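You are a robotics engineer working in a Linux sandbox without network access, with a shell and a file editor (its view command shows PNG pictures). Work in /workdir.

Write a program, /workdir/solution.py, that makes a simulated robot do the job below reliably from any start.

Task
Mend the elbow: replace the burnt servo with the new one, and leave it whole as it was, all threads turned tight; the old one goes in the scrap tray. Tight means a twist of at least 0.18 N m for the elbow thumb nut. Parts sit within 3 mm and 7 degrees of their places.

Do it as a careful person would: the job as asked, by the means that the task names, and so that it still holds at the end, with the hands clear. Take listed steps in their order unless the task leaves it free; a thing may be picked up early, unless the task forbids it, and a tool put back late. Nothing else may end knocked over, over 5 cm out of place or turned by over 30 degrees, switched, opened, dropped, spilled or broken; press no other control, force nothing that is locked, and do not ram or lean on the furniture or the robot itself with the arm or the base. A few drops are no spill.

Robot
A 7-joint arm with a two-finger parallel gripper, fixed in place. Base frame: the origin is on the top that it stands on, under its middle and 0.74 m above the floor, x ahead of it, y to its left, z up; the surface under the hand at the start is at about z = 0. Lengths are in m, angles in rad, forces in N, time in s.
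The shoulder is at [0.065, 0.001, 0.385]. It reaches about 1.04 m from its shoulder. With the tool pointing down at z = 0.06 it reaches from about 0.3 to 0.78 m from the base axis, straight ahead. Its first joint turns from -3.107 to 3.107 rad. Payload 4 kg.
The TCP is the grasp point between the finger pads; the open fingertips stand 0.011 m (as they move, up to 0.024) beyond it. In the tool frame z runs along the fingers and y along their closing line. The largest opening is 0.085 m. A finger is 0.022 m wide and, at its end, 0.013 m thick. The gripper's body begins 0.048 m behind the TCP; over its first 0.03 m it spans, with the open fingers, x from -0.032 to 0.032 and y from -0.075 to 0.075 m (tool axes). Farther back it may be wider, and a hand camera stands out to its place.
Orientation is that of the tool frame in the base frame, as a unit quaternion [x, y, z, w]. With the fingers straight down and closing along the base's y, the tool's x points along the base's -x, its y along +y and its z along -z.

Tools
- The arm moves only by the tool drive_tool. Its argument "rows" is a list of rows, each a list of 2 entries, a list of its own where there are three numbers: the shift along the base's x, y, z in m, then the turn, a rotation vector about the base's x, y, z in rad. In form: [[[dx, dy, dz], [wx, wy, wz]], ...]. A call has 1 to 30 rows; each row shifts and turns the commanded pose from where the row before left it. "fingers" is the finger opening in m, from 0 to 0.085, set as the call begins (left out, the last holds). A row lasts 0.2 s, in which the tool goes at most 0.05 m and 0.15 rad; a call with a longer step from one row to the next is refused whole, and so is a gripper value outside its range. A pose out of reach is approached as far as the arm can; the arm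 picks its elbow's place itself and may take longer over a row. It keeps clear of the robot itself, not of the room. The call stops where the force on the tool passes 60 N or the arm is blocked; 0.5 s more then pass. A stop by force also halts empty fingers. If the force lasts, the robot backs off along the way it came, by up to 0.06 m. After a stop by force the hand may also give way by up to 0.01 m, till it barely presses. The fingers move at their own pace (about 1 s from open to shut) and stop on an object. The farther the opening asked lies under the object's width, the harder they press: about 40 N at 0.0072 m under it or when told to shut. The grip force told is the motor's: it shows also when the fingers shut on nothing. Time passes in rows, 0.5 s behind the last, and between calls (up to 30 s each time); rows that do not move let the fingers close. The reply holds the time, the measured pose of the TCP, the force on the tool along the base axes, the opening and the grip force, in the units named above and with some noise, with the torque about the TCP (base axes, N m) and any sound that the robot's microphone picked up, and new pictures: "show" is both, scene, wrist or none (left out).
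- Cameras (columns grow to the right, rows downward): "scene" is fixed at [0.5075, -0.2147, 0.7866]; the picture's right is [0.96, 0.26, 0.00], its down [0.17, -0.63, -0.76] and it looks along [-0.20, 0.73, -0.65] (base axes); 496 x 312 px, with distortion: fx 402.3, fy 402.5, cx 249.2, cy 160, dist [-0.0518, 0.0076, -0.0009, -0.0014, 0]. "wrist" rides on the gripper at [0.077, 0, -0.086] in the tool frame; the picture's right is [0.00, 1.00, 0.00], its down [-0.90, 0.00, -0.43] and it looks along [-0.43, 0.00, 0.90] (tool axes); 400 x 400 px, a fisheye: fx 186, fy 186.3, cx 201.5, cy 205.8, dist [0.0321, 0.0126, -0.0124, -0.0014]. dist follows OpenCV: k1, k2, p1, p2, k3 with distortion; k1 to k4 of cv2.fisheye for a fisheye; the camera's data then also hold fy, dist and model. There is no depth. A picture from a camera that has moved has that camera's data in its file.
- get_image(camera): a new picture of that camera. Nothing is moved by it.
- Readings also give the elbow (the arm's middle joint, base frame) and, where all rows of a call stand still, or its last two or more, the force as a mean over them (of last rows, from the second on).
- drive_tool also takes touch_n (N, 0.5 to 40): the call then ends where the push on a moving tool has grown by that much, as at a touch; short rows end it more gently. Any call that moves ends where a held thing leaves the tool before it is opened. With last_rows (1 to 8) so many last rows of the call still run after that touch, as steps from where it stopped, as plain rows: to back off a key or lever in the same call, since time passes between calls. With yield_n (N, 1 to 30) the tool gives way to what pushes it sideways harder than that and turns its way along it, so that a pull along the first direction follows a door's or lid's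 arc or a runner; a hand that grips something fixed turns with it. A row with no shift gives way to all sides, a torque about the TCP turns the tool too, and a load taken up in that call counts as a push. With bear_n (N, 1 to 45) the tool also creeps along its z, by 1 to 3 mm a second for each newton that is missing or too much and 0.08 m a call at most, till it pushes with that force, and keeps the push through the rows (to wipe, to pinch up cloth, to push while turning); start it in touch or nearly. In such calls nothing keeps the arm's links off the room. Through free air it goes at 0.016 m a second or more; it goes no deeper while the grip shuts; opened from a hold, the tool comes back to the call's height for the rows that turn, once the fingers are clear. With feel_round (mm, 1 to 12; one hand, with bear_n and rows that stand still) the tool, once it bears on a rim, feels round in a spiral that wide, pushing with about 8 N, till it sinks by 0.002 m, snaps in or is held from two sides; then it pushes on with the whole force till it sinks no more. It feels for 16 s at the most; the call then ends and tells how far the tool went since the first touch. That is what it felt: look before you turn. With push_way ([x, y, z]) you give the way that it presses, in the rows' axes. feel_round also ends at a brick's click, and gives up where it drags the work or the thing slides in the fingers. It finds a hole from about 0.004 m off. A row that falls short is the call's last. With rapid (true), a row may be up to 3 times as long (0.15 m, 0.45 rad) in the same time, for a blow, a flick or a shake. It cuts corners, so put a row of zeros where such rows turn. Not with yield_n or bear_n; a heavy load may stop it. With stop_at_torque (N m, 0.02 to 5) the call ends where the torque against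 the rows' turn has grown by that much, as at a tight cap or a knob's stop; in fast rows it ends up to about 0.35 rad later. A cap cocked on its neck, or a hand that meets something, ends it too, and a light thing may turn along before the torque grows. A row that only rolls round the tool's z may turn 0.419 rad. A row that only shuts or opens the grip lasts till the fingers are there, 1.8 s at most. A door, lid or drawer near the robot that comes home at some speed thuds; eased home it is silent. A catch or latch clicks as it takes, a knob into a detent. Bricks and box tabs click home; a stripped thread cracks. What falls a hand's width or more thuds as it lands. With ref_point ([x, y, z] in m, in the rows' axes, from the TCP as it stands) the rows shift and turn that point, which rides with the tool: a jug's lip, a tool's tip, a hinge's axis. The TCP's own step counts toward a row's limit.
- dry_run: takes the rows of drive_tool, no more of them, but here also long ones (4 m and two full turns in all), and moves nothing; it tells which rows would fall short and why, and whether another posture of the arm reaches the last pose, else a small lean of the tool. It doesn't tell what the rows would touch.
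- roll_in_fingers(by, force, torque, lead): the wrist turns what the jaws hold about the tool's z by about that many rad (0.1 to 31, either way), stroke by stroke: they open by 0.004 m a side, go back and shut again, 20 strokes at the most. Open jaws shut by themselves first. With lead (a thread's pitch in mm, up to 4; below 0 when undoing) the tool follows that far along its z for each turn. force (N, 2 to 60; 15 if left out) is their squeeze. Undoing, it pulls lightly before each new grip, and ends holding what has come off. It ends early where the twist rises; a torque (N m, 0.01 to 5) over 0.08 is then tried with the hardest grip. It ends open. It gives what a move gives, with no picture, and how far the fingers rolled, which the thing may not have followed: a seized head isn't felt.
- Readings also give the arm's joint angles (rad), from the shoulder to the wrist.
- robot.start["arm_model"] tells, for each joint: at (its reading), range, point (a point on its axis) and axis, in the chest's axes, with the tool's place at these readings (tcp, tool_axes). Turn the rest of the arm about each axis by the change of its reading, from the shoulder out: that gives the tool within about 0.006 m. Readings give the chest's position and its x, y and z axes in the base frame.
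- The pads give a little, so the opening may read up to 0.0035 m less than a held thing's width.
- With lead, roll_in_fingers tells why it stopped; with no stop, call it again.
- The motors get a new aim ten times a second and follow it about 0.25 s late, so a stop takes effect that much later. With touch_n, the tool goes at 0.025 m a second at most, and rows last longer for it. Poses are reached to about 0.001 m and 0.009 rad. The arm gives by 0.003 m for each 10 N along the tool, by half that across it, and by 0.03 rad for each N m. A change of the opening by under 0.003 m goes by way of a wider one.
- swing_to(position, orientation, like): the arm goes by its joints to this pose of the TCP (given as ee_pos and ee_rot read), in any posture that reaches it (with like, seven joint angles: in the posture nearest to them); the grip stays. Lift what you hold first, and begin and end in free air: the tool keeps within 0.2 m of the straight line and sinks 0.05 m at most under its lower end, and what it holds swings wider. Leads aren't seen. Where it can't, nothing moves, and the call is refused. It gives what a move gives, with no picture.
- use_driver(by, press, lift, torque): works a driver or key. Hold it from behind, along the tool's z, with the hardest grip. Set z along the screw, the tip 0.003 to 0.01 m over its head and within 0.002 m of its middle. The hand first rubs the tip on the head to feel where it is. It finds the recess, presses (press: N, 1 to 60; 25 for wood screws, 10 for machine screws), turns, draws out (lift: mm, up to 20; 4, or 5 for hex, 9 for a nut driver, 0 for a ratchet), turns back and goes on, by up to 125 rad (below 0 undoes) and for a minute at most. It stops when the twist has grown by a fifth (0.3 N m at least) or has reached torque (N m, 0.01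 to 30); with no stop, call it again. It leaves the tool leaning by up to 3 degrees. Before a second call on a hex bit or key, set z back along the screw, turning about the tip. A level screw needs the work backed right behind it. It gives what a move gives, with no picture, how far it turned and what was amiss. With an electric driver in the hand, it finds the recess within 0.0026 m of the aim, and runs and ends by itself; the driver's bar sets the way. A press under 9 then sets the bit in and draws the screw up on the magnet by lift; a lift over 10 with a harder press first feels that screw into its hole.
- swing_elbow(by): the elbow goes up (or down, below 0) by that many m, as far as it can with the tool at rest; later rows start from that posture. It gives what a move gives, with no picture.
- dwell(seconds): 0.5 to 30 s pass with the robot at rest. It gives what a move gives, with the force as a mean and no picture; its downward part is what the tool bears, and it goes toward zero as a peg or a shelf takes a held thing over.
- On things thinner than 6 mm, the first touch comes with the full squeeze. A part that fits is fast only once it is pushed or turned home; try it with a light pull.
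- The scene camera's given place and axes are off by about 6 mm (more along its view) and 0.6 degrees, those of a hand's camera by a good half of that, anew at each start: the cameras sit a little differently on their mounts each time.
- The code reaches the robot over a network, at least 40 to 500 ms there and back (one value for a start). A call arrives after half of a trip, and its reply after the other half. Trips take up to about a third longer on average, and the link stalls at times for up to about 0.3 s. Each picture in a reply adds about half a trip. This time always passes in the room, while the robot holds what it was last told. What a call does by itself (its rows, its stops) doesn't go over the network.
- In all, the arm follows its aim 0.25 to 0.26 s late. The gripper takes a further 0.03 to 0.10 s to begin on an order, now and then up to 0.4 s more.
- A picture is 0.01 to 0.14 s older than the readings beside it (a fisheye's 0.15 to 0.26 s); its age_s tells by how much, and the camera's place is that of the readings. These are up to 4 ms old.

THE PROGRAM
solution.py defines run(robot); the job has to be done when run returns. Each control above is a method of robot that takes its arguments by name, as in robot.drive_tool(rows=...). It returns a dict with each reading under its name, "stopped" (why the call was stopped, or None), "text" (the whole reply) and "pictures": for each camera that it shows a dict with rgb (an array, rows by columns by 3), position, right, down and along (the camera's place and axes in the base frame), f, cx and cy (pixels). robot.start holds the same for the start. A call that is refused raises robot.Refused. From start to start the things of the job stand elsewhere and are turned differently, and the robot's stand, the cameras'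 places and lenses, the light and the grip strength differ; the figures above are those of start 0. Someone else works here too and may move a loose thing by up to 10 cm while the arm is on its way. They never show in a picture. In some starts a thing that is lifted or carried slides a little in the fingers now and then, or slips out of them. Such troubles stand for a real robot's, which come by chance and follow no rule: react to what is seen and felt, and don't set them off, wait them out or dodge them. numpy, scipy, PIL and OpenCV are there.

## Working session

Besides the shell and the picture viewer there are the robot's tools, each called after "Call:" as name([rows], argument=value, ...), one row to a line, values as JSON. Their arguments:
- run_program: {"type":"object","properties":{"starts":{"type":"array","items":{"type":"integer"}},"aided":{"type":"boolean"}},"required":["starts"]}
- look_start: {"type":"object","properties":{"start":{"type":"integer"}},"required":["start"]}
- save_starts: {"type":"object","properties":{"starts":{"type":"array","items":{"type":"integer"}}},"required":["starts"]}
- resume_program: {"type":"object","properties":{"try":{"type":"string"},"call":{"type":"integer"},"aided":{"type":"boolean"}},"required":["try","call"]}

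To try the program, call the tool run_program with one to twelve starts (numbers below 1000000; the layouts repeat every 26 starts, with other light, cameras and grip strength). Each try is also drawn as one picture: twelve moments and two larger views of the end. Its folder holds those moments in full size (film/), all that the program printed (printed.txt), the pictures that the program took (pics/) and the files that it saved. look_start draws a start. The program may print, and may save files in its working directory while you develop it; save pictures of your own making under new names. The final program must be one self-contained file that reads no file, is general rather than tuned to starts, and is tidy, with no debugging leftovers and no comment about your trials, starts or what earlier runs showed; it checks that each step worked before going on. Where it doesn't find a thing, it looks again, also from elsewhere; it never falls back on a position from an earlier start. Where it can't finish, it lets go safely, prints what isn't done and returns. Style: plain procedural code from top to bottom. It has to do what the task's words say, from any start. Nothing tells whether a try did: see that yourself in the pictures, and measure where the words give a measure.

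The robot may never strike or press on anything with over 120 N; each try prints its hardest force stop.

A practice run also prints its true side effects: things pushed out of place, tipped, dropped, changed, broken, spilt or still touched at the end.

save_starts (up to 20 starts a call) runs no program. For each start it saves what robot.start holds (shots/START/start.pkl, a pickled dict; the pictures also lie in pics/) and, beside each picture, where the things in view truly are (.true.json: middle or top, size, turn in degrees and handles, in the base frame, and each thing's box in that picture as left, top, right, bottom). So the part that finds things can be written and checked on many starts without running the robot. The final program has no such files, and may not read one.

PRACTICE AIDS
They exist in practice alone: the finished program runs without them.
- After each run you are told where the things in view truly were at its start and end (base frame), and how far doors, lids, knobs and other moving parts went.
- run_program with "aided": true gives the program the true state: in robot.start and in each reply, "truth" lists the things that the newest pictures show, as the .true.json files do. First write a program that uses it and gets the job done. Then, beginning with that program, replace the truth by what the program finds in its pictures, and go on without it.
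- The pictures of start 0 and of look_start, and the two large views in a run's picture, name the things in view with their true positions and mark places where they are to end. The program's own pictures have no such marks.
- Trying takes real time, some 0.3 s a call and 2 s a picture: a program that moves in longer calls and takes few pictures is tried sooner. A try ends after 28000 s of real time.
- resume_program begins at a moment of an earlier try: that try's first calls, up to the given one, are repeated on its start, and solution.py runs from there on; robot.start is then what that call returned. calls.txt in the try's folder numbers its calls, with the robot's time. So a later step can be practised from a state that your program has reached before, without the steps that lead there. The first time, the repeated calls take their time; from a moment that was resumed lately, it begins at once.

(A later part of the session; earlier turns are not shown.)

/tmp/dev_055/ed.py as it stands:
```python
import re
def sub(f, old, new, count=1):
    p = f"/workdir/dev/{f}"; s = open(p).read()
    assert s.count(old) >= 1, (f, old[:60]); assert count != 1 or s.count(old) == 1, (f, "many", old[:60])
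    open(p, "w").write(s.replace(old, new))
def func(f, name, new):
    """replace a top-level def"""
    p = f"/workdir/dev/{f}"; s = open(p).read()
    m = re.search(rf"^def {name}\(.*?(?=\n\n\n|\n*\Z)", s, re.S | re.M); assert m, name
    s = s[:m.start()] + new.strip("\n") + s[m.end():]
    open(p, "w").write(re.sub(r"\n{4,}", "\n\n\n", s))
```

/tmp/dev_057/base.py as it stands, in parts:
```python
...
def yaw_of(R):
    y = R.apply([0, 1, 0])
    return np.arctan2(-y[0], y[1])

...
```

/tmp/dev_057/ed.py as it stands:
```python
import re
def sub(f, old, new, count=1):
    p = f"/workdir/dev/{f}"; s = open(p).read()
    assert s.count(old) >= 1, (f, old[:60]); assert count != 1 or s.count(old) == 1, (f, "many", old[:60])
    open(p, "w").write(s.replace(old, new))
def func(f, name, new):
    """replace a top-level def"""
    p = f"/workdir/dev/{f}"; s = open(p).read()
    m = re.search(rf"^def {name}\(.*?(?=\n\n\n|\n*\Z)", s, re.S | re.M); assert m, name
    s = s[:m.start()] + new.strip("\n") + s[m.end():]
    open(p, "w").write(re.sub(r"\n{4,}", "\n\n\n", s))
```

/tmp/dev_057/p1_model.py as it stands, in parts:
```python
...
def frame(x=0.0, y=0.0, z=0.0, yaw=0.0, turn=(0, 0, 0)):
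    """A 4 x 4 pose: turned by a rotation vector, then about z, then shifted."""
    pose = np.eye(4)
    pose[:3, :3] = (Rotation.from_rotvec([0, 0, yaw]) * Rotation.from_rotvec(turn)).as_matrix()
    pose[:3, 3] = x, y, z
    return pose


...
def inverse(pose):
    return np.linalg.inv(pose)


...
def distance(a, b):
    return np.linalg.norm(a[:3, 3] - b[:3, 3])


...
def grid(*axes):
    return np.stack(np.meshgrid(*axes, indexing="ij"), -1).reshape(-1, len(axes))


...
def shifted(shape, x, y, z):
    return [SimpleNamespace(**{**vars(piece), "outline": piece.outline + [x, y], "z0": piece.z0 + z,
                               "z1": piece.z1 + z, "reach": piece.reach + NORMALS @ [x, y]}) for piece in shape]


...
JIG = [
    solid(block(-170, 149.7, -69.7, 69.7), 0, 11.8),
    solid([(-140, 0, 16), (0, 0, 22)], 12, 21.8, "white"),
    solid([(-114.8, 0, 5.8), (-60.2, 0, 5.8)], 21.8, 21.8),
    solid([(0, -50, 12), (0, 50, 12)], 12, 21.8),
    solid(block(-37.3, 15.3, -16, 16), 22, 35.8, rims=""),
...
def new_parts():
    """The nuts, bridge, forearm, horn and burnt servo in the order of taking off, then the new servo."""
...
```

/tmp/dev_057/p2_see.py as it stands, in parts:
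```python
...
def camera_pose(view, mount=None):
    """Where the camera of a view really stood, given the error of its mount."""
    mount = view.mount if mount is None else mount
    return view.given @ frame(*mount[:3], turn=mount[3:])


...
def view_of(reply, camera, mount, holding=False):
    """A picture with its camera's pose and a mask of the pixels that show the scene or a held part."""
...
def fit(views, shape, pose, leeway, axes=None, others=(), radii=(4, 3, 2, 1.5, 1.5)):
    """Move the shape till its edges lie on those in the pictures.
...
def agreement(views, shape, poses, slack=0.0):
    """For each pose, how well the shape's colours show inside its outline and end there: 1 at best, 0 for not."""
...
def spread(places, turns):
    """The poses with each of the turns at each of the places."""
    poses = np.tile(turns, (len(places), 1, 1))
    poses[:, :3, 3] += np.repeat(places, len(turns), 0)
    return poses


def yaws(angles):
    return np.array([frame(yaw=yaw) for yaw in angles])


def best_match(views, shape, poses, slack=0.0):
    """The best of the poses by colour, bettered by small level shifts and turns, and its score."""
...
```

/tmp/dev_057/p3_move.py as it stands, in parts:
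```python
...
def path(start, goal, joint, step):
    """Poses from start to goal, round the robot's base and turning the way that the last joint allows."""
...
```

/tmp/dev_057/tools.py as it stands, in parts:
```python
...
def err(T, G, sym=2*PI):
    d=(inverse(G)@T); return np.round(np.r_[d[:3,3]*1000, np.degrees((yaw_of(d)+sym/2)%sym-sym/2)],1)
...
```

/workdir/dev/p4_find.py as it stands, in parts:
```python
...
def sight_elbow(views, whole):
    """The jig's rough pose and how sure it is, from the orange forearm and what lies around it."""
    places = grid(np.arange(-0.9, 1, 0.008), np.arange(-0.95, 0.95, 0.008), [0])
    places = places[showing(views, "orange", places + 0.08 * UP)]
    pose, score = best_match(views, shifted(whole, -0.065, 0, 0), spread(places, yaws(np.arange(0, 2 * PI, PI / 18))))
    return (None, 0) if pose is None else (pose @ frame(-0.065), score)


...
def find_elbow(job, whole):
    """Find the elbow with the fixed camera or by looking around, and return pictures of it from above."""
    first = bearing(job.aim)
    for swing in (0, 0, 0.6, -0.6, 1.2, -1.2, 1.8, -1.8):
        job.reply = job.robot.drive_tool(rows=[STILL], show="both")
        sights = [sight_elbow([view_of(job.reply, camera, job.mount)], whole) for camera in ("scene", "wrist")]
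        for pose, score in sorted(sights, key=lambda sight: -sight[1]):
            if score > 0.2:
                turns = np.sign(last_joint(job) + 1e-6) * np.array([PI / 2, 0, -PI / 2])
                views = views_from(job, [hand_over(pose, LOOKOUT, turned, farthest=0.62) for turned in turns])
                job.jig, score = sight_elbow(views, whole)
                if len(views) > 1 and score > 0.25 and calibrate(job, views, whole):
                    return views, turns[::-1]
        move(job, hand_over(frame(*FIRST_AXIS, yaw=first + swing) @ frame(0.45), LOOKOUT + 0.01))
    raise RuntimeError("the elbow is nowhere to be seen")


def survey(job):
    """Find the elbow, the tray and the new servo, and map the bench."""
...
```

View /workdir/runs/057_start333/film.png

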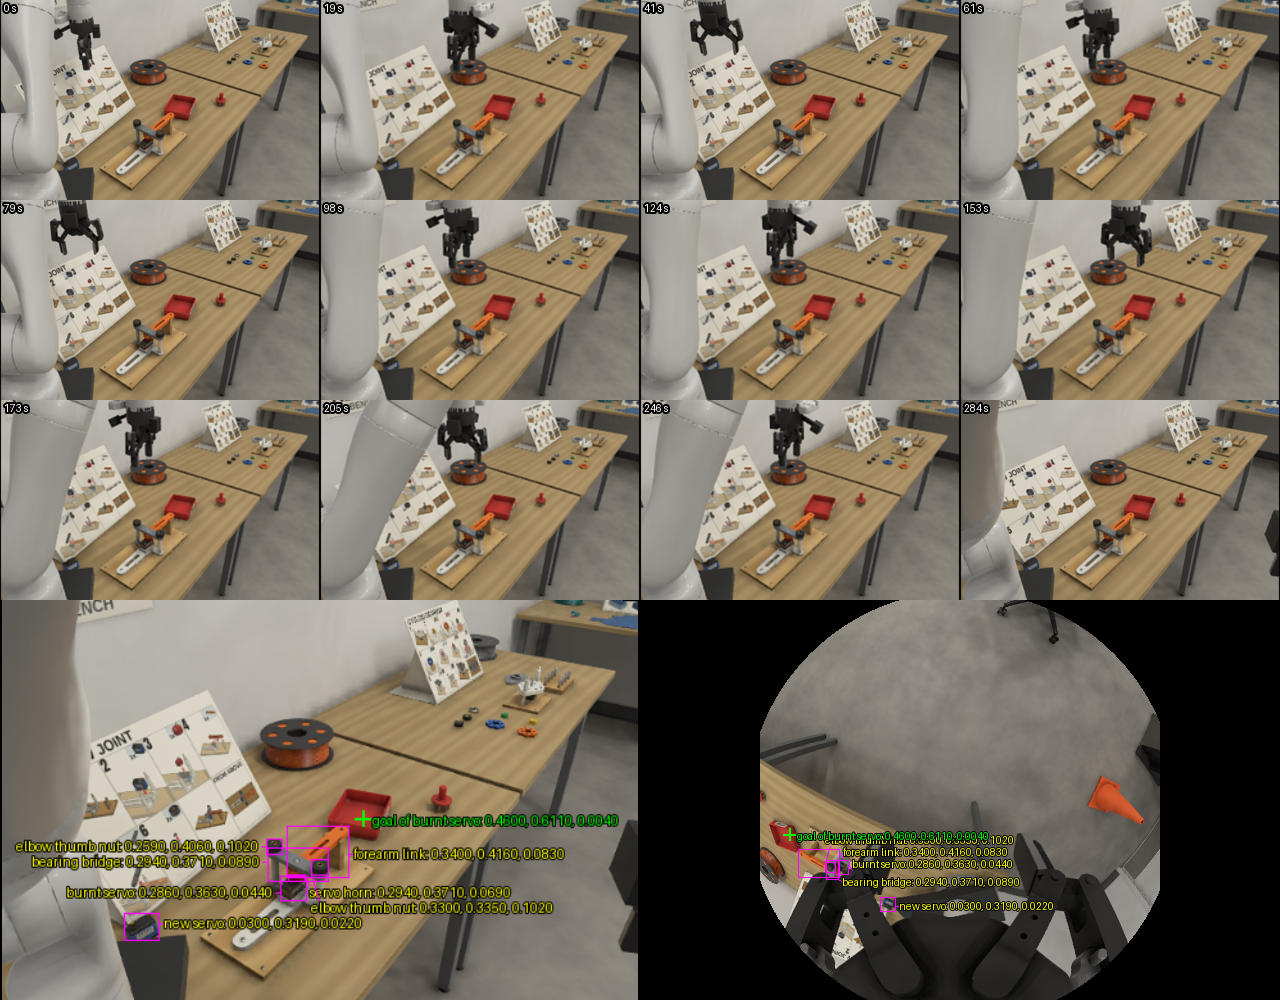

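```bash
cd /workdir; cat dev/p2_see.py; cat dev/all.py; cat runs/057_start333/pics/005_wrist.json
```

```text
# ---------------------------------------------------------------- pictures

def camera_pose(view, mount=None):
    """Where the camera of a view really stood, given the error of its mount."""
    mount = view.mount if mount is None else mount
    return view.given @ frame(*mount[:3], turn=mount[3:])


def project(view, points, mount=None):
    camera = camera_pose(view, mount)
    x, y, z = np.moveaxis((points - camera[:3, 3]) @ camera[:3, :3], -1, 0)
    lens, k = view.lens, view.lens["dist"]
    if lens["model"] == "fisheye":
        radius = np.hypot(x, y) + 1e-12
        angle = np.minimum(np.arctan2(radius, z), 1.3)
        s = angle * angle
        scale = angle * (1 + s * (k[0] + s * (k[1] + s * (k[2] + s * k[3])))) / radius
        u, v = x * scale, y * scale
    else:
        x, y = x / np.maximum(z, 1e-3), y / np.maximum(z, 1e-3)
        s = np.minimum(x * x + y * y, 2)
        scale = 1 + s * (k[0] + s * (k[1] + s * k[4]))
        u = x * scale + 2 * k[2] * x * y + k[3] * (s + 2 * x * x)
        v = y * scale + 2 * k[3] * x * y + k[2] * (s + 2 * y * y)
    return np.stack([lens["f"] * u + lens["cx"], lens["fy"] * v + lens["cy"]], -1)


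def sample(image, pixels):
    """The image's values at an array of pixel positions; zero outside."""
    flat = pixels.reshape(-1, 2).astype(np.float32)
    rows = np.pad(flat, ((0, 1024 - len(flat) % 1024), (0, 0))).reshape(-1, 1024, 2)
    values = cv2.remap(image, rows, None, cv2.INTER_LINEAR)
    return values.reshape(-1, *image.shape[2:])[:len(flat)].reshape(*pixels.shape[:-1], *image.shape[2:])


def paint(mask, view, points, value):
    """Fill the outline that a convex heap of points has in the picture."""
    hull = cv2.convexHull(np.round(project(view, points)).astype(np.int32))
    cv2.fillConvexPoly(mask, hull, value)


def tool_pose(reply):
    return frame(*reply["ee_pos"], turn=Rotation.from_quat(reply["ee_rot"]).as_rotvec())


def ramp(value, low, high):
    return np.clip((value - low) / (high - low), 0, 1)


def colours_of(view):
    """For each colour of the job, how much each pixel has it. Colours are judged against the bench's wood."""
    red, green, blue = np.moveaxis(np.log(view.rgb + 8), -1, 0)
    tone = np.stack([red - green, blue - green, green], -1)
    tan = (view.clear > 0) & (green > 3.8) & (abs(red - green - 0.17) < 0.17) & (abs(blue - green + 0.45) < 0.27)
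    wood = np.median(tone[tan], 0) if tan.sum() > 500 else [0.15, -0.3, 5.1]
    warm, cool, light = np.moveaxis(tone - wood, -1, 0).astype(np.float32)
    neutral = ramp(cool - warm, 0.15, 0.3)
    bluish = ramp(cool - warm, 0.55, 0.7)
    pink = ramp(warm, 0, 0.07) * ramp(cool, 0.14, 0.21) * ramp(light, -0.15, 0)
    ruddy = np.maximum(ramp(warm + cool, 0.33, 0.5) * ramp(warm, 0.15, 0.3), pink)
    brown = ramp(abs(warm - 0.14), 0.22, 0.17) * ramp(light, -0.12, -0.3) * ramp(warm + cool, 0.06, 0.12)
    black = ramp(light, -0.8, -1.05) * ramp(warm, 0.2, 0.1)
    dark = np.max([ramp(cool, 0.05, 0.17) * ramp(light, 0, -0.25) * (1 - ruddy), black, bluish], 0)
    return {
        "wood": ramp(np.hypot(warm / 0.1, cool / 0.17), 1.2, 0.8) * ramp(light, -1.3, -0.9),
        "white": neutral * ramp(light, -0.4, -0.1),
        "grey": neutral * ramp(light, -1.2, -0.8) * ramp(light, 0.35, 0.15),
        "dark": dark,
        "blue": bluish,
        "scorched": np.maximum(dark - bluish, brown),
        "steel": neutral,
        "brass": ramp(cool, -0.05, -0.18) * ramp(warm, 0.17, 0.1),
        "orange": ramp(warm, 0.08, 0.16) * ramp(warm - cool, 0, 0.1) * (1 - ruddy),
        "red": ruddy}


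def view_of(reply, camera, mount, holding=False):
    """A picture with its camera's pose and a mask of the pixels that show the scene or a held part."""
    lens = reply["pictures"][camera]
    view = SimpleNamespace(lens=lens, mount=mount, given=np.eye(4), tool=tool_pose(reply))
    view.given[:3] = np.array([lens["right"], lens["down"], lens["along"], lens["position"]]).T
    view.rgb = cv2.GaussianBlur(lens["rgb"].astype(np.float32), (0, 0), 0.6)
    view.clear = np.ones(view.rgb.shape[:2], np.float32)
    if lens["model"] == "fisheye":
        rows, columns = np.indices(view.clear.shape)
        view.clear[np.hypot(columns - lens["cx"], rows - lens["cy"]) > 1.1 * lens["f"]] = 0
        view.clear[rows > lens["cy"] + 0.63 * lens["f"]] = 0
        for piece in hand_shape(reply["gripper_width"])[:6]:
            paint(view.clear, view, apply(view.tool, rims_of(piece)), 0)
        view.clear = cv2.erode(view.clear, np.ones((5, 5)))
        if holding:
            half = reply["gripper_width"] / 2 - 0.001
            paint(view.clear, view, apply(view.tool, grid([0.011], [-half, half], [-0.018, 0.03])), 1)
    view.colours = colours_of(view)
    return view


def hidden(points, eye, things):
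    """Which points the eye can't see because one of the things (shape, pose) is in the way."""
    result = np.zeros(len(points), bool)
    for shape, pose in things:
        back = inverse(pose)
        start = apply(back, points)
        ray = apply(back, eye) - start
        for piece in shape:
            if piece.z1 == piece.z0:
                continue
            depth = np.c_[piece.reach - start[:, :2] @ NORMALS.T, piece.z1 - start[:, 2], start[:, 2] - piece.z0]
            rate = np.c_[ray[:, :2] @ NORMALS.T, ray[:, 2], -ray[:, 2]] + 1e-12
            crossing = (depth - 0.0003) / rate
            enters = np.max(np.where(rate < 0, crossing, 0), 1)
            leaves = np.min(np.where(rate > 0, crossing, 1), 1)
            result |= np.maximum(enters, 0) < leaves
    return result


def edges_of(shape):
    """Points along the shape's edges, and the edges' directions there."""
    points, ways = [], []
    for piece in shape:
        keep = np.ones(len(piece.outline), bool)
        for other in shape:
            if other is not piece and (other.z0, other.z1) == (piece.z0, piece.z1) and other.z1 > other.z0:
                keep &= depth_in(other, piece.outline) < 0.0003
        for rim, z in (("top", piece.z1), ("foot", piece.z0)):
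            if rim in piece.rims:
                points.append(at_height(piece.outline[keep], z))
                ways.append(at_height(piece.normals[keep, ::-1] * [-1, 1], 0))
        for z in np.arange(piece.z0 + 0.001, piece.z1, 0.002) if "corners" in piece.rims else []:
            points.append(at_height(piece.corners, z))
            ways.append(np.tile(UP, (len(piece.corners), 1)))
    return np.vstack(points), np.vstack(ways)


def match_edges(view, points, ways, mount, radius):
    """For each model edge point: the nearby picture edge, its normal and its contrast."""
    pixels = project(view, points, mount)
    along = project(view, points + 0.0005 * ways, mount) - pixels
    along /= np.linalg.norm(along, axis=1, keepdims=True) + 1e-12
    across = along[:, ::-1] * [1, -1]
    offsets = np.arange(-radius - 1, radius + 1.01, 0.5)
    line = pixels[:, None] + offsets[:, None] * across[:, None]
    profile = sum(sample(view.rgb, line + step * along[:, None]) for step in (-1, 0, 1)) / 3
    slope = np.linalg.norm(profile[:, 2:] - profile[:, :-2], axis=2)
    before, middle, after = slope[:, :-2], slope[:, 1:-1], slope[:, 2:]
    peaks = np.where((middle >= before) & (middle > after), middle, 0)
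    best = np.argmax(np.sqrt(peaks) * np.exp(-0.5 * (offsets[2:-2] / radius) ** 2), 1)
    each = np.arange(len(points))
    a, b, c = before[each, best], middle[each, best], after[each, best]
    offset = offsets[2:-2][best] + 0.25 * np.clip((a - c) / (a - 2 * b + c - 1e-9), -1, 1)
    return pixels + offset[:, None] * across, across, peaks[each, best]


def fit(views, shape, pose, leeway, axes=None, others=(), radii=(4, 3, 2, 1.5, 1.5)):
    """Move the shape till its edges lie on those in the pictures.

    leeway is how far it may plausibly be off along and about the axes (its own, if none are given);
    six more figures let the camera's mount vary too. Returns the pose, the share of its visible
    edges that were found, and the mount's error.
    """
    points, ways = edges_of(shape)
    axes = pose if axes is None else axes
    scale = np.pad(leeway, (0, 12 - len(leeway)))
    free = np.flatnonzero(scale)

    def state(x):
        change = np.zeros(12)
        change[free] = x * scale[free]
        return axes @ frame(*change[:3], turn=change[3:6]) @ inverse(axes) @ pose, views[0].mount + change[6:]

    def misfit(x):
        now, mount = state(x)
        return np.concatenate([np.sum((project(view, apply(now, points[seen]), mount) - target) * across, 1)
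                               for view, seen, target, across, _ in matches])

    x = np.zeros(len(free))
    for span in radii:
        now, mount = state(x)
        world, matches = apply(now, points), []
        for view in views:
            seen = sample(view.clear, project(view, world, mount)) > 0.99
            seen &= ~hidden(world, camera_pose(view, mount)[:3, 3], [(shape, now), *others])
            if seen.any():
                found = match_edges(view, world[seen], ways[seen] @ now[:3, :3].T, mount, span)
                matches.append((view, seen, *found))
        if sum(match[1].sum() for match in matches) < 12:
            return pose, 0.0, views[0].mount
        contrast = np.concatenate([match[4] for match in matches])
        error = misfit(x)
        slopes = np.array([(misfit(x + 0.01 * step) - error) / 0.01 for step in np.eye(len(x))]).T
        change = np.zeros(len(x))
        for _ in range(6):
            weight = np.minimum(contrast / 25, 1) ** 2 / (1 + ((error + slopes @ change) / (0.25 * span)) ** 2)
            change = -np.linalg.solve(slopes.T * weight @ slopes + np.eye(len(x)), slopes.T * weight @ error + x)
        x += change
    found = (np.abs(misfit(x)) < 0.7) & (contrast > 6)
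    return state(x)[0], found.mean(), state(x)[1]


def by_pins(view, pose):
    """The horn's pose, turned so that the picture is mirrored about each pin; for pins seen one behind the other."""
    eye = camera_pose(view)[:3, 3]
    offsets, turn = np.arange(-50, 51) * 0.0001, 0
    for side in SIDES:
        line = apply(pose, grid([0], [PIN * side], np.linspace(0.014, 0.021, 8)))
        across = np.cross(line[-1] - eye, pose[:3, 2])
        if abs(across @ pose[:3, 0]) < 0.9 * np.linalg.norm(across):
            return pose
        strips = sample(view.rgb, project(view, line[:, None] + offsets[:, None] * pose[:3, 0]))
        windows = np.lib.stride_tricks.sliding_window_view(strips, 61, 1)
        skew = np.sum((windows - windows[..., ::-1]) ** 2, (0, 2, 3)) / windows.var(3).sum((0, 2))
        turn -= side * offsets[30 + np.argmin(skew)] / (2 * PIN)
    return pose @ frame(yaw=turn)


def agreement(views, shape, poses, slack=0.0):
    """For each pose, how well the shape's colours show inside its outline and end there: 1 at best, 0 for not."""
    score, seen, full = np.zeros(len(poses)), np.zeros(len(poses)), 0
    for piece in [piece for piece in shape if piece.colour]:
        keep = np.arange(len(piece.outline)) % (1 + len(piece.outline) // 20) == 0
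        for other in shape:
            if other is not piece and other.z1 > other.z0 and other.z1 >= piece.z1:
                keep &= depth_in(other, piece.outline) < -0.001
        outline, normals = piece.outline[keep], piece.normals[keep]
        full += len(outline) * 2
        for view in views:
            eye = np.einsum("nji,nj->ni", poses[:, :3, :3], camera_pose(view)[:3, 3] - poses[:, :3, 3])
            outward = (eye[:, :2] @ normals.T - np.sum(outline * normals, 1))[..., None]
            middle, half = (piece.z1 + piece.z0) / 2, (piece.z1 - piece.z0) / 2
            over = eye[:, 2, None, None] - middle
            end = -np.sign(outward * over)
            rim = at_height(outline, middle) + end * half * UP
            away = (abs(over) * at_height(normals, 0) + end * abs(outward) * UP) / np.hypot(over, outward)
            sign = view.clear * (2 * view.colours[piece.colour] - 1)
            for out, weight in ((-0.003 - slack, 1), (0.005 + slack, -1)):
                pixels = project(view, apply_each(poses, rim + out * away))
                score += weight * sample(sign, pixels).sum(1)
                seen += sample(view.clear, pixels).sum(1)
    return score / np.maximum(seen, 0.7 * full)


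def scores_of(views, shape, poses, slack=0.0):
    return np.concatenate([agreement(views, shape, poses[k:k + 5000], slack) for k in range(0, len(poses), 5000)])


def spread(places, turns):
    """The poses with each of the turns at each of the places."""
    poses = np.tile(turns, (len(places), 1, 1))
    poses[:, :3, 3] += np.repeat(places, len(turns), 0)
    return poses


def yaws(angles):
    return np.array([frame(yaw=yaw) for yaw in angles])


def best_match(views, shape, poses, slack=0.0):
    """The best of the poses by colour, bettered by small level shifts and turns, and its score."""
    if not len(poses):
        return None, 0.0
    best = poses[np.argmax(scores_of(views, shape, poses, slack))]
    steps = np.linspace(-0.006, 0.006, 7)
    turns = yaws(np.linspace(-0.12, 0.12, 7)) @ frame(*-best[:3, 3]) @ best
    poses = spread(best[:3, 3] + grid(steps, steps, [0]), turns)
    scores = agreement(views, shape, poses)
    return poses[np.argmax(scores)], scores.max()


def showing(views, colour, points):
    """Which points have the colour close by in most of the views that show them."""
    votes = np.zeros(len(points))
    for view in views:
        pixels = project(view, points)
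        votes += sample(view.clear, pixels) * (sample(cv2.dilate(view.colours[colour], np.ones((5, 5))), pixels) - 0.4)
    return votes > 0
import glob as _g
for _f in sorted(_g.glob('/workdir/dev/p[0-9]_*.py')) + ['/workdir/dev/tools.py']: exec(compile(open(_f).read(), _f, 'exec'))
{"position": [0.2257, 0.398, 0.4374], "right": [0.5407, 0.8412, 0.0006], "down": [0.7605, -0.4892, 0.4269], "along": [0.3594, -0.2304, -0.9043], "f": 186.0, "cx": 201.5, "cy": 205.8, "fy": 186.3, "dist": [0.0321, 0.0126, -0.0124, -0.0014], "model": "fisheye", "age_s": 0.212}
```

```bash
cd /workdir; cat dev/strip.py; python3 dev/strip.py 057_start333 3 12
```

```text
"""strip.py RUN FROM COUNT: the program's own pictures from a number on"""
import cv2, numpy as np, glob, json, sys
fs = [f for f in sorted(glob.glob(f'/workdir/runs/{sys.argv[1]}/pics/*_wrist.png')) if int(f.split('/')[-1].split('_')[0]) >= int(sys.argv[2])][:int(sys.argv[3])]
ims = []
for f in fs:
    im = cv2.resize(cv2.imread(f)[:330], None, fx=.75, fy=.75, interpolation=cv2.INTER_AREA); cv2.putText(im, f.split('/')[-1][:3], (5, 20), 0, .6, (0, 255, 0), 2); ims.append(im)
while len(ims) % 5: ims.append(ims[0] * 0)
cv2.imwrite('/workdir/pics/t.png', np.vstack([np.hstack(ims[i:i + 5]) for i in range(0, len(ims), 5)]))
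```

```bash
cd /workdir; cat > /tmp/f333.py <<'E'
exec(open('/workdir/dev/all.py').read())
import json, glob
def load(run, n, cam):
    j = json.load(open(f'/workdir/runs/{run}/pics/{n:03d}_{cam}.json'))
    j['rgb'] = cv2.imread(f'/workdir/runs/{run}/pics/{n:03d}_{cam}.png')[..., ::-1].copy()
    tool = np.eye(4)
    if cam == 'wrist':
        given = np.eye(4); given[:3] = np.array([j["right"], j["down"], j["along"], j["position"]]).T
        m = np.eye(4); m[:3] = np.array([[0,1,0],[-0.9026,0,-0.4305],[-0.4305,0,0.9026],[0.077,0,-0.086]]).T
        tool = given @ inverse(m)
    r = {'pictures': {cam: j}, 'ee_pos': tool[:3,3], 'ee_rot': Rotation.from_matrix(tool[:3,:3]).as_quat(), 'gripper_width': 0.085}
    return view_of(r, cam, np.zeros(6))
parts = new_parts()
whole = JIG + [piece for part in parts[:-1] for piece in shifted(part.shape, *part.seat)]
if __name__ == '__main__':
    run = '057_start333'
    for n, cam in ((3,'scene'),(3,'wrist')):
        p, s = sight_elbow([load(run, n, cam)], whole); print(n, cam, None if p is None else (p[:3,3].round(3), np.degrees(yaw_of(p)).round()), s)
    for ns in ((5,8,11),(13,16,19),(25,27,30),(33,35,38)):
        views = [load(run, n, 'wrist') for n in ns]
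        job = SimpleNamespace(mount=np.zeros(6))
        job.jig, s = sight_elbow(views, whole); print(ns, job.jig[:3,3].round(3), np.degrees(yaw_of(job.jig)).round(), s)
        leeway = [0.005, 0.005, 0.0007, 0.002, 0.002, 0.03, 0.004, 0.004, 0.006, 0.008, 0.008, 0.008]
        p, share, m = fit(views, whole, job.jig, leeway, radii=(5, 4, 3, 2, 1.5, 1.5)); print('   ', p[:3,3].round(4), np.degrees(yaw_of(p)).round(1), share, m.round(4))
        true = frame(0.294, 0.371, 0, np.radians(45)); print('   true', agreement(views, whole, true[None]))
        p, share, m = fit(views, whole, true, leeway, radii=(5, 4, 3, 2, 1.5, 1.5)); print('   ', p[:3,3].round(4), np.degrees(yaw_of(p)).round(1), share, m.round(4))
E
python3 /tmp/f333.py
```

```text
3 scene (array([0.29, 0.37, 0.  ]), np.float64(45.0)) 0.5834550151699468
3 wrist (array([0.29, 0.36, 0.  ]), np.float64(45.0)) 0.6732753344944545
(5, 8, 11) [0.3   0.376 0.   ] 45.0 0.3503274022389138
    [ 0.3002  0.375  -0.0001] 44.6 0.47108239095315024 [-0.0013 -0.0013 -0.0066 -0.0059  0.0044  0.003 ]
   true [0.26902677]
    [ 0.2939  0.369  -0.0001] 44.7 0.8020565552699229 [ 0.0046  0.0012 -0.0055 -0.0045  0.0115  0.0034]
(13, 16, 19) [0.3   0.374 0.   ] 45.0 0.34948147650350603
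    [ 0.3007  0.3756 -0.0001] 44.6 0.4830128205128205 [-0.0014 -0.001  -0.0068 -0.0047  0.0029  0.0026]
   true [0.25923548]
    [ 0.2939  0.3691 -0.0001] 44.7 0.803162310422717 [ 0.0044  0.0008 -0.0056 -0.0052  0.0117  0.0032]
(25, 27, 30) [0.298 0.374 0.   ] 45.0 0.34352119515339535
    [ 0.2976  0.3727 -0.0001] 44.6 0.46759559300064807 [ 0.0009 -0.0009 -0.0068 -0.0067  0.007   0.0033]
   true [0.27664417]
    [ 0.2937  0.3691 -0.0001] 44.6 0.8030838419530999 [ 0.0044  0.0013 -0.0056 -0.0042  0.0115  0.0047]
(33, 35, 38) [0.25  0.892 0.   ] -48.0 0.3074431083256141
    [0.2465 0.8911 0.    ] -46.6 0.19127086007702182 [-0.002  -0.0026 -0.0014  0.0041 -0.0048  0.0055]
   true [0.26309626]
    [ 0.2937  0.369  -0.0001] 44.7 0.8137128072445019 [ 0.0043  0.0017 -0.0053 -0.0035  0.0119  0.0039]
```

View /workdir/pics/t.png

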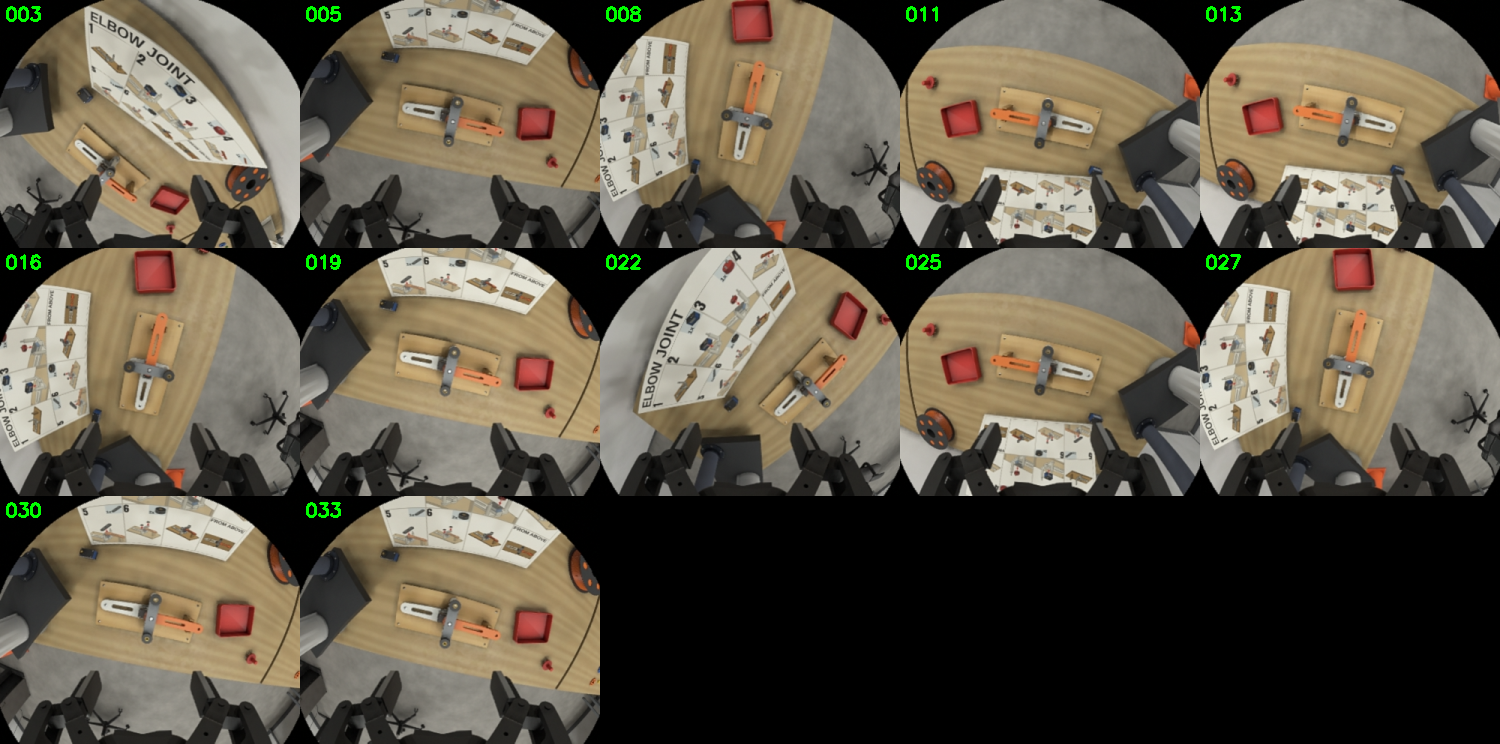

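```bash
cd /workdir; cat dev/tools.py; cat dev/wrap.py; ls runs/055_start303 | head; ls runs | wc -l; nproc
```

```text
import pickle, glob, json, os, sys, time
np.set_printoptions(suppress=True, linewidth=200)
def load(f): return pickle.load(open(f, "rb"))
def sheet(ims, cols, out="pics/t.png"):
    ims = list(ims)
    while len(ims) % cols: ims.append(ims[0] * 0)
    cv2.imwrite(out, np.vstack([np.hstack(ims[i:i + cols]) for i in range(0, len(ims), cols)])[..., ::-1].astype(np.uint8))
def overlay(view, things, centre, half=45, size=400, others=(), mount=None, draw=True):
    k = size / (2 * half)
    c = project(view, np.array(centre, float), mount)
    M = np.array([[k, 0, -(c[0] - half) * k], [0, k, -(c[1] - half) * k]])
    im = cv2.warpAffine(view.lens["rgb"], M, (size, size), flags=cv2.INTER_CUBIC)
    for shape, pose in things if draw else []:
        P = apply(pose, edges_of(shape)[0])
        P = P[~hidden(P, camera_pose(view, mount)[:3, 3], [*things, *others])]
        for u in project(view, P, mount):
            u = (u - c + half) * k
            cv2.circle(im, (int(u[0] * 16), int(u[1] * 16)), 14, (0, 255, 0), -1, cv2.LINE_AA, 4)
    return im
def ortho(view, T, z, xr, yr, res, grid=0.005):
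    X, Y = np.meshgrid(np.arange(xr[0], xr[1], res), np.arange(yr[1], yr[0], -res))
    uv = project(view, apply(T, np.stack([X, Y, X * 0 + z], -1))).astype(np.float32)
    im = cv2.remap(view.lens["rgb"], uv[..., 0], uv[..., 1], cv2.INTER_CUBIC)
    if grid:
        for x in np.arange(np.ceil(xr[0] / grid) * grid, xr[1], grid):
            for y in np.arange(np.ceil(yr[0] / grid) * grid, yr[1], grid):
                big = abs(x / grid / 4 - round(x / grid / 4)) < 1e-6 and abs(y / grid / 4 - round(y / grid / 4)) < 1e-6
                cv2.circle(im, (int(round((x - xr[0]) / res)), int(round((yr[1] - y) / res))), 2 if big else 1, (0, 0, 255) if big else (0, 200, 0), -1)
    return im

def tpose(t, name=None):
    """truth -> pose of my part frame"""
    n = t["name"]; yaw = np.radians(t["yaw"])
    if "top" in t: return frame(*t["top"][:2], 0, yaw)
    T = frame(*t["centre"], yaw)
    off = {"horn": (0, 0, -.01), "servo": (0, 0, -.022), "forearm": (-.015, 0, -.012), "bridge": (0, 0, -.005), "nut": (0, 0, -.0075), "leaflet": (0,0,0), "flange": (0,0,0)}
    for k, o in off.items():
        if k in n: return T @ frame(*o)
    return T
SH = {"horn": HORN, "servo": SERVO, "forearm": FOREARM, "bridge": BRIDGE, "nut": NUT, "scrap": TRAY}
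def shape_of(n):
    for k, v in SH.items():
        if k in n: return v
def classes(v):
    C={'wood':(90,70,30),'white':(255,255,255),'grey':(120,160,120),'dark':(120,0,160),'orange':(255,150,0),'red':(255,0,0)}
    im=np.zeros(v.rgb.shape)
    for k,c in C.items():
        a=v.colours[k][...,None]*(0.5 if k=='grey' else 1); im=im*(1-a)+a*np.array(c)
    return (im*v.clear[...,None]).astype(np.uint8)
ELB = JIG + shifted(SERVO,-.011,0,.022)+shifted(HORN,0,0,.059)+shifted(FOREARM,.05,0,.071)+shifted(BRIDGE,0,0,.084)+shifted(NUT,0,.05,.094)+shifted(NUT,0,-.05,.094)
def err(T, G, sym=2*PI):
    d=(inverse(G)@T); return np.round(np.r_[d[:3,3]*1000, np.degrees((yaw_of(d)+sym/2)%sym-sym/2)],1)
def tru(r,name):
    return [t for t in r if name in t['name']]
def job_at(run, c):
    job = SimpleNamespace(**load(f"runs/{run}/survey.pkl")); r = load(f"runs/{run}/c{c:03d}.pkl"); st = r["_state"]
    job.mount, job.jig, job.tray, job.grip, job.width, job.held = st["mount"], st["jig"], st["tray"], st["grip"], st["width"], None
    job.parts, job.blocked, job.tried = new_parts(), [], []
    for p in job.parts:
        p.pose = st["poses"][p.name]
        if p.name == st["held"]: job.held = p
    job.reply, job.aim = r, tool_pose(r)
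    return job, r, view_of(r, "wrist", job.mount, holding=job.held is not None)


# ================================================================ dev wrapper
import pickle as _pk, time as _tm, traceback as _tb
np.set_printoptions(suppress=True, linewidth=250)
_L = SimpleNamespace(f=None, n=0, depth=0, job=None, truth={}, pics=0)
def _log(*a):
    print("  " * _L.depth + " ".join(str(x) for x in a), file=_L.f, flush=True)
def _rel(T):
    if T is None: return None
    if _L.job is not None and _L.job.jig is not None: T = inverse(_L.job.jig) @ T
    return "(%.1f %.1f %.1f y%.1f t%.1f)" % (*(T[:3, 3] * 1000), np.degrees(yaw_of(T)), np.degrees(np.arccos(min(1, abs(T[2, 2])))))
class _Proxy:
    def __init__(s, r): s.r, s.start, s.Refused = r, r.start, r.Refused
    def __getattr__(s, name):
        def call(**k):
            r = getattr(s.r, name)(**k); _L.n += 1
            if name == "dry_run":
                if "fall short" in r["text"]: _log("#%d dry" % _L.n, r["text"][:200].replace("\n", " "))
                return r
            skip = ("t:", "ee_", "contact_f", "wrist_t", "gripper_w", "grip_f", "joint a", "elbow:", "chest", "joints allow", "stopped", "stops so", "truth")
            ex = " | ".join(l for l in r["text"].split("\n") if not l.startswith(skip))
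            o = {a: (round(b, 4) if isinstance(b, float) else b) for a, b in k.items() if a != "rows"}
            _log("#%d t%.0f" % (_L.n, r["t"]), name[:5], len(k.get("rows", [])), o or "", _rel(tool_pose(r)), "F", r["contact_force"], "w%.1f g%.0f" % (r["gripper_width"] * 1000, r["grip_force"]), "q1 %.2f q7 %.2f el %.2f" % (r["joint angles"][0], r["joint angles"][6], r["elbow"][2]), "STOP " + r["stopped"][:70] if r["stopped"] else "", ex[:260] if "show" not in k else "")
            if r.get("pictures"):
                j = _L.job
                _pk.dump({**r, "_state": dict(mount=j.mount, jig=j.jig, tray=j.tray, held=j.held and j.held.name, grip=getattr(j, "grip", None), width=getattr(j, "width", None), poses={p.name: p.pose for p in j.parts})}, open("c%03d.pkl" % _L.n, "wb"))
                _L.truth = r.get("truth", [])
            return r
        return call
def _true(part):
    key = "nut" if part.screwed else part.name
    c = [t for t in _L.truth if key in t["name"] and "centre" in t]
    if not c: return ""
    off = {"horn": (0, 0, -.01), "forearm": (-.015, 0, -.012), "bridge": (0, 0, -.005), "nut": (0, 0, -.0075)}.get(key, (0, 0, -.022))
    ref = part.pose if part.pose is not None and part is not _L.job.held else tool_pose(_L.job.reply)
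    t = min(c, key=lambda t: np.linalg.norm(np.array(t["centre"]) - ref[:3, 3]))
    return "TRUE " + _rel(frame(*t["centre"], np.radians(t["yaw"])) @ frame(*off) if t["tilt"] < 4 else frame(*t["centre"])) + " tilt %d" % t["tilt"]
def _trace(name, enter=True):
    fn = globals()[name]
    def g(job, *a, **k):
        _L.job = job
        part = a[0] if a and hasattr(a[0], "name") else job.held
        if enter: _log(">", name, part.name if part else ""); _L.depth += 1
        t0 = _tm.process_time(); _L.shares = []; _L.results = []
        try: res = fn(job, *a, **k)
        except RuntimeError as e: _log("< RuntimeError", e); raise
        except Exception as e: _log(_tb.format_exc()[-900:]); raise
        finally: _L.depth -= enter
        if name in ("confirm", "search", "find"): _log("<", name, part.name, res, _rel(part.pose), _true(part), "shares", _L.shares)
        elif name in ("watch", "grasp") and hasattr(job, "grip"): _log("<", name, res, "grip", np.round(job.grip[:3, 3] * 1000, 1), np.round(np.degrees(job.grip[:2, 2]), 1), _rel(tool_pose(job.reply) @ job.grip), _true(part) if name == "watch" else "", "shares", _L.shares[:1], max(_L.shares[1:] or [0]))
        elif name == "pose_from": _log("<", name, part.name, _rel(res), "tilt %.0f" % np.degrees(tilt(res)) if res is not None else "", _true(part), [np.round([r[1], np.degrees(tilt(r[0]))], 2).tolist() for r in sorted(_L.results, key=lambda r: -r[1])[:1]], "guess", np.round(a[2][:3], 4).tolist())
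        elif name == "glimpse": _log("<", name, part.name, _rel(res))
        elif name == "free_spot": _log("<", name, part.name, _rel(res))
        elif name == "calibrate": _log("<", name, res, _L.shares, np.round(job.mount * 1000, 1), np.round(job.jig[:3, 3] * 1000, 1), np.round(np.degrees(yaw_of(job.jig)), 1))
        elif name == "sight_tray": _log("<", name, res, _rel(job.tray), _L.shares)
        elif name == "insert": _log("<", name, res, _rel(tool_pose(job.reply) @ job.grip))
        elif name == "survey": _pk.dump({k: v for k, v in vars(job).items() if k != "robot"}, open("survey.pkl", "wb"))
        return res
    globals()[name] = g
for _n in ("survey", "take_off", "scrap", "put_on", "grasp", "put_down", "insert", "find", "find_tray", "note_loss", "lay_in_tray", "check_tray", "drag", "look_round", "stand_back"): _trace(_n)
for _n in ("confirm", "search", "watch", "free_spot", "calibrate", "sight_tray", "pose_from", "glimpse"): _trace(_n, False)
_lk = likelihood
def likelihood(job, *a):
    r = _lk(job, *a); _L.results.append(r); return r
_fit = fit
def fit(*a, **k):
    r = _fit(*a, **k); _L.shares = getattr(_L, "shares", []) + [round(float(r[1]), 2)]; return r
_run = run
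def run(robot):
    _L.f = open("log.txt", "w")
    try: _run(_Proxy(robot))
    except Exception: _log(_tb.format_exc()); print(_tb.format_exc()[-700:])
    print("calls", _L.n, "cpu %.0f" % _tm.process_time())
c003.pkl
c005.pkl
c007.pkl
c009.pkl
c011.pkl
c013.pkl
c015.pkl
c020.pkl
c022.pkl
c028.pkl
230
2
```

```bash
cd /workdir; cat > /tmp/e7.py <<'E'
exec(open('/workdir/dev/ed.py').read())
func('p4_find.py', 'calibrate', '''def line_up(job, views, whole):
    """Note the jig's rough pose, and the shift of the hand's camera by which all pictures show it in that place."""
    pose, score = max((sight_elbow([view], whole) for view in views), key=lambda sight: sight[1])
    if score > 0.25:
        steps = np.linspace(-0.03, 0.03, 11)
        around = spread(pose[:3, 3] + grid(steps, steps, [0]), yaws([yaw_of(pose)]))
        places = np.concatenate([best_match([view], whole, around)[0][:2, 3] for view in views])
        terms = np.vstack([np.c_[np.eye(2), -view.given[:2, :2]] for view in views])
        x, y, right, down = np.linalg.lstsq(terms, places, rcond=None)[0]
        job.jig = frame(x, y, yaw=yaw_of(pose))
        for view in views:
            view.mount = job.mount + [right, down, 0, 0, 0, 0]
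    return score > 0.25


def calibrate(job, views, whole):
    """Whether pictures taken at several yaws fit the jig; if so, note its pose and the error of the camera's mount."""
    leeway = [0.005, 0.005, 0.0007, 0.002, 0.002, 0.03, 0.004, 0.004, 0.006, 0.008, 0.008, 0.008]
    pose, share, mount = fit(views, whole, job.jig, leeway, radii=(5, 4, 3, 2, 1.5, 1.5))
    if share > 0.6:
        job.jig, job.mount = pose, mount
        for view in views:
            view.mount = mount
    return share > 0.6
''')
sub('p4_find.py', '''                job.jig, score = sight_elbow(views, whole)
                if len(views) > 1 and score > 0.25 and calibrate(job, views, whole):
''', '''                if len(views) > 1 and line_up(job, views, whole) and calibrate(job, views, whole):
''')
E
python3 /tmp/e7.py; cat > /tmp/cal.py <<'E'
exec(open('/workdir/dev/all.py').read())
parts = new_parts(); whole = JIG + [piece for part in parts[:-1] for piece in shifted(part.shape, *part.seat)]
rng = np.random.default_rng(int(sys.argv[2])); k = float(sys.argv[3])
runs = sorted(r for p in sys.argv[1].split(',') for r in glob.glob('runs/' + p) if os.path.exists(r + '/survey.pkl'))
ok_old = ok_new = n = 0; mounts = []
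for run in runs:
    sv = load(run + '/survey.pkl'); mounts.append(sv['mount'])
    rs = [load(f) for f in sorted(glob.glob(run + '/c*.pkl'))[:9]]
    rs = [r for r in rs if 'scene' not in r['pictures']][:6]
    if len(rs) < 6 or not (rs[2]['ee_pos'][2] > 0.3 > rs[3]['ee_pos'][2]): continue
    want = rng.normal(0, 1, 6) * [.003, .003, .003, .005, .005, .005] * k
    def views():
        vs = [view_of(r, 'wrist', np.zeros(6)) for r in rs]
        for v in vs: v.given = camera_pose(v, sv['mount']) @ inverse(frame(*want[:3], turn=want[3:]))
        return vs
    res = []
    for new in (0, 1):
        vs = views(); job = SimpleNamespace(mount=np.zeros(6), jig=None)
        if new: ok = line_up(job, vs[:3], whole)
        else: job.jig, s = sight_elbow(vs[:3], whole); ok = s > 0.25
        ok = ok and calibrate(job, vs[:3], whole)
        if ok:
            for v in vs: v.mount = job.mount
            ok = calibrate(job, vs, whole)
        res.append((ok, 1000 * distance(job.jig, sv['jig']), 1000 * abs(job.mount - want).max()))
    n += 1; ok_old += res[0][0] and res[0][1] < 1; ok_new += res[1][0] and res[1][1] < 1
    if not res[1][0] or res[1][1] > 0.3 or not res[0][0]: print(run, np.round(want * 1000, 1), np.round(res, 2).tolist(), flush=True)
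print(n, 'old', ok_old, 'new', ok_new, 'mount sd', np.std(mounts, 0).round(4))
E
(timeout 550 python3 /tmp/cal.py '055*,056*,053*' 1 1.5 > /tmp/cal1.txt 2>&1 &  timeout 550 python3 /tmp/cal.py '046*,047*,048*' 2 1 > /tmp/cal2.txt 2>&1; wait); cat /tmp/cal1.txt /tmp/cal2.txt
```

```text
runs/053_start312 [ 1.6  3.7  1.5 -9.8  6.8  3.3] [[0.0, 7.45, 9.77], [1.0, 0.07, 11.27]]
runs/053_start316 [-12.2  -8.5  -0.8  -3.2   1.6   1.6] [[0.0, 541.14, 12.2], [1.0, 0.02, 2.15]]
runs/053_start317 [ 9.5 -5.  -1.7 15.3  4.9  5. ] [[0.0, 480.68, 15.32], [1.0, 0.07, 1.69]]
runs/053_start318 [-2.3 -7.4  0.8  0.8 -9.2 -5.1] [[0.0, 7.11, 9.21], [1.0, 0.04, 0.54]]
runs/056_start320 [  6.9  -6.9 -11.1   4.6  19.1  -7.5] [[0.0, 424.7, 19.11], [1.0, 0.31, 13.97]]
runs/056_start323 [ 0.  -5.1 -4.9 10.9 -0.4 -0.4] [[0.0, 8.1, 10.93], [1.0, 0.19, 1.32]]
28 old 22 new 28 mount sd [0.0021 0.0021 0.0045 0.003  0.0031 0.0049]
runs/046_start217 [-3.   2.3  6.2 -8.2 -8.6 -7.5] [[0.0, 8.33, 8.65], [1.0, 0.13, 5.25]]
runs/046_start221 [-5.6  3.4  3.1 -7.1  0.8  6.1] [[0.0, 9.41, 7.09], [1.0, 0.06, 3.82]]
32 old 30 new 32 mount sd [0.0025 0.0016 0.0033 0.0029 0.0031 0.0043]
```

```bash
cd /workdir; cat > /tmp/cal_b.py <<'E'
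exec(open('/workdir/dev/all.py').read())
parts = new_parts(); whole = JIG + [piece for part in parts[:-1] for piece in shifted(part.shape, *part.seat)]
leeway = [0.005, 0.005, 0.0007, 0.002, 0.002, 0.03, 0.004, 0.004, 0.006, 0.008, 0.008, 0.008]
for run, want in (('053_start312', [1.6,3.7,1.5,-9.8,6.8,3.3]), ('056_start320', [6.9,-6.9,-11.1,4.6,19.1,-7.5]), ('046_start217', [-3,2.3,6.2,-8.2,-8.6,-7.5]), ('046_start221', [-5.6,3.4,3.1,-7.1,.8,6.1])):
    run = 'runs/' + run; want = np.array(want) / 1000
    sv = load(run + '/survey.pkl')
    rs = [load(f) for f in sorted(glob.glob(run + '/c*.pkl'))[:9]]
    rs = [r for r in rs if 'scene' not in r['pictures']][:6]
    vs = [view_of(r, 'wrist', np.zeros(6)) for r in rs]
    for v in vs: v.given = camera_pose(v, sv['mount']) @ inverse(frame(*want[:3], turn=want[3:]))
    job = SimpleNamespace(mount=np.zeros(6), jig=None)
    print(run, (1000 * sv['mount']).round(1))
    line_up(job, vs[:3], whole); print('  line', (1000 * (vs[0].mount - want)).round(1), err(job.jig, sv['jig']))
    for use in (vs[:3], vs, vs, vs):
        p, share, m = fit(use, whole, job.jig, leeway, radii=(5, 4, 3, 2, 1.5, 1.5)); job.jig = p
        for v in vs: v.mount = m
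        print('  ', len(use), round(share, 3), (1000 * (m - want)).round(1), err(job.jig, sv['jig']))
E
python3 /tmp/cal_b.py
```

```text
runs/053_start312 [ 4.4  1.   2.  -5.3 -3.2 14.8]
  line [ 1.8  4.7 -1.5  9.8 -6.8 -3.3] [-0.1  1.1 -0.   0.5]
   3 0.818 [ 0.4  0.1 -1.3 -0.7 -1.1 -0.6] [-0.2  0.3  0.   0. ]
   6 0.846 [ 1.   0.1 -0.1  0.  -5.6 11.3] [-0.  -0.   0.1 -0.7]
   6 0.848 [ 1.7  0.1 -0.   0.  -9.9 19.9] [-0.  -0.1  0.1 -1.3]
   6 0.849 [  2.3   0.2  -0.    0.1 -13.   26.5] [-0.  -0.1  0.1 -1.7]
runs/056_start320 [ 0.8 -6.   1.5 -7.2  0.7 -0.3]
  line [  6.7  -5.3  11.1  -4.6 -19.1   7.5] [ 0.2 -0.3 -0.  -0.6]
   3 0.801 [ 1.9 -0.2 -0.9 -0.9 -8.3 13.7] [-0.   0.  -0.3 -0.9]
   6 0.827 [ 1.3 -0.1  0.3  0.1 -6.7 13.9] [-0.   0.  -0.3 -0.9]
   6 0.827 [ 1.2 -0.1  0.3  0.1 -6.5 13.4] [-0.   0.  -0.3 -0.9]
   6 0.827 [ 1.2 -0.2  0.3  0.1 -6.2 12.9] [-0.   0.  -0.4 -0.8]
runs/046_start217 [ 2.1  2.6  4.5 -3.9 -4.   2.7]
  line [-3.6  6.  -6.2  8.2  8.6  7.5] [-0.6  0.2  0.  -0.3]
   3 0.801 [ 0.5 -0.4 -1.6 -1.9 -1.7  1.7] [ 0.   0.1  0.2 -0.1]
   6 0.806 [ 0.4  0.1 -0.1  0.  -2.5  5.3] [-0.  -0.   0.1 -0.3]
   6 0.806 [ 0.6  0.1 -0.   0.1 -3.8  7.8] [-0.  -0.   0.1 -0.5]
   6 0.807 [ 0.8  0.1  0.   0.1 -4.8 10. ] [-0.  -0.   0.  -0.6]
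runs/046_start221 [-2.6 -0.7  2.3 -8.1 -0.6 -2.9]
  line [ 1.   4.2 -3.1  7.1 -0.8 -6.1] [ 0.2  0.1 -0.1  0.3]
   3 0.802 [-0.5  0.8 -1.2  1.   2.6 -3.7] [-0.  -0.1  0.   0.3]
   6 0.823 [-0.3  0.  -0.  -0.   1.8 -3.8] [0.  0.  0.1 0.2]
   6 0.824 [-0.3  0.  -0.1  0.   1.7 -3.6] [0.  0.  0.1 0.2]
   6 0.824 [-0.3  0.1 -0.1  0.   1.6 -3.4] [0.  0.  0.1 0.2]
```

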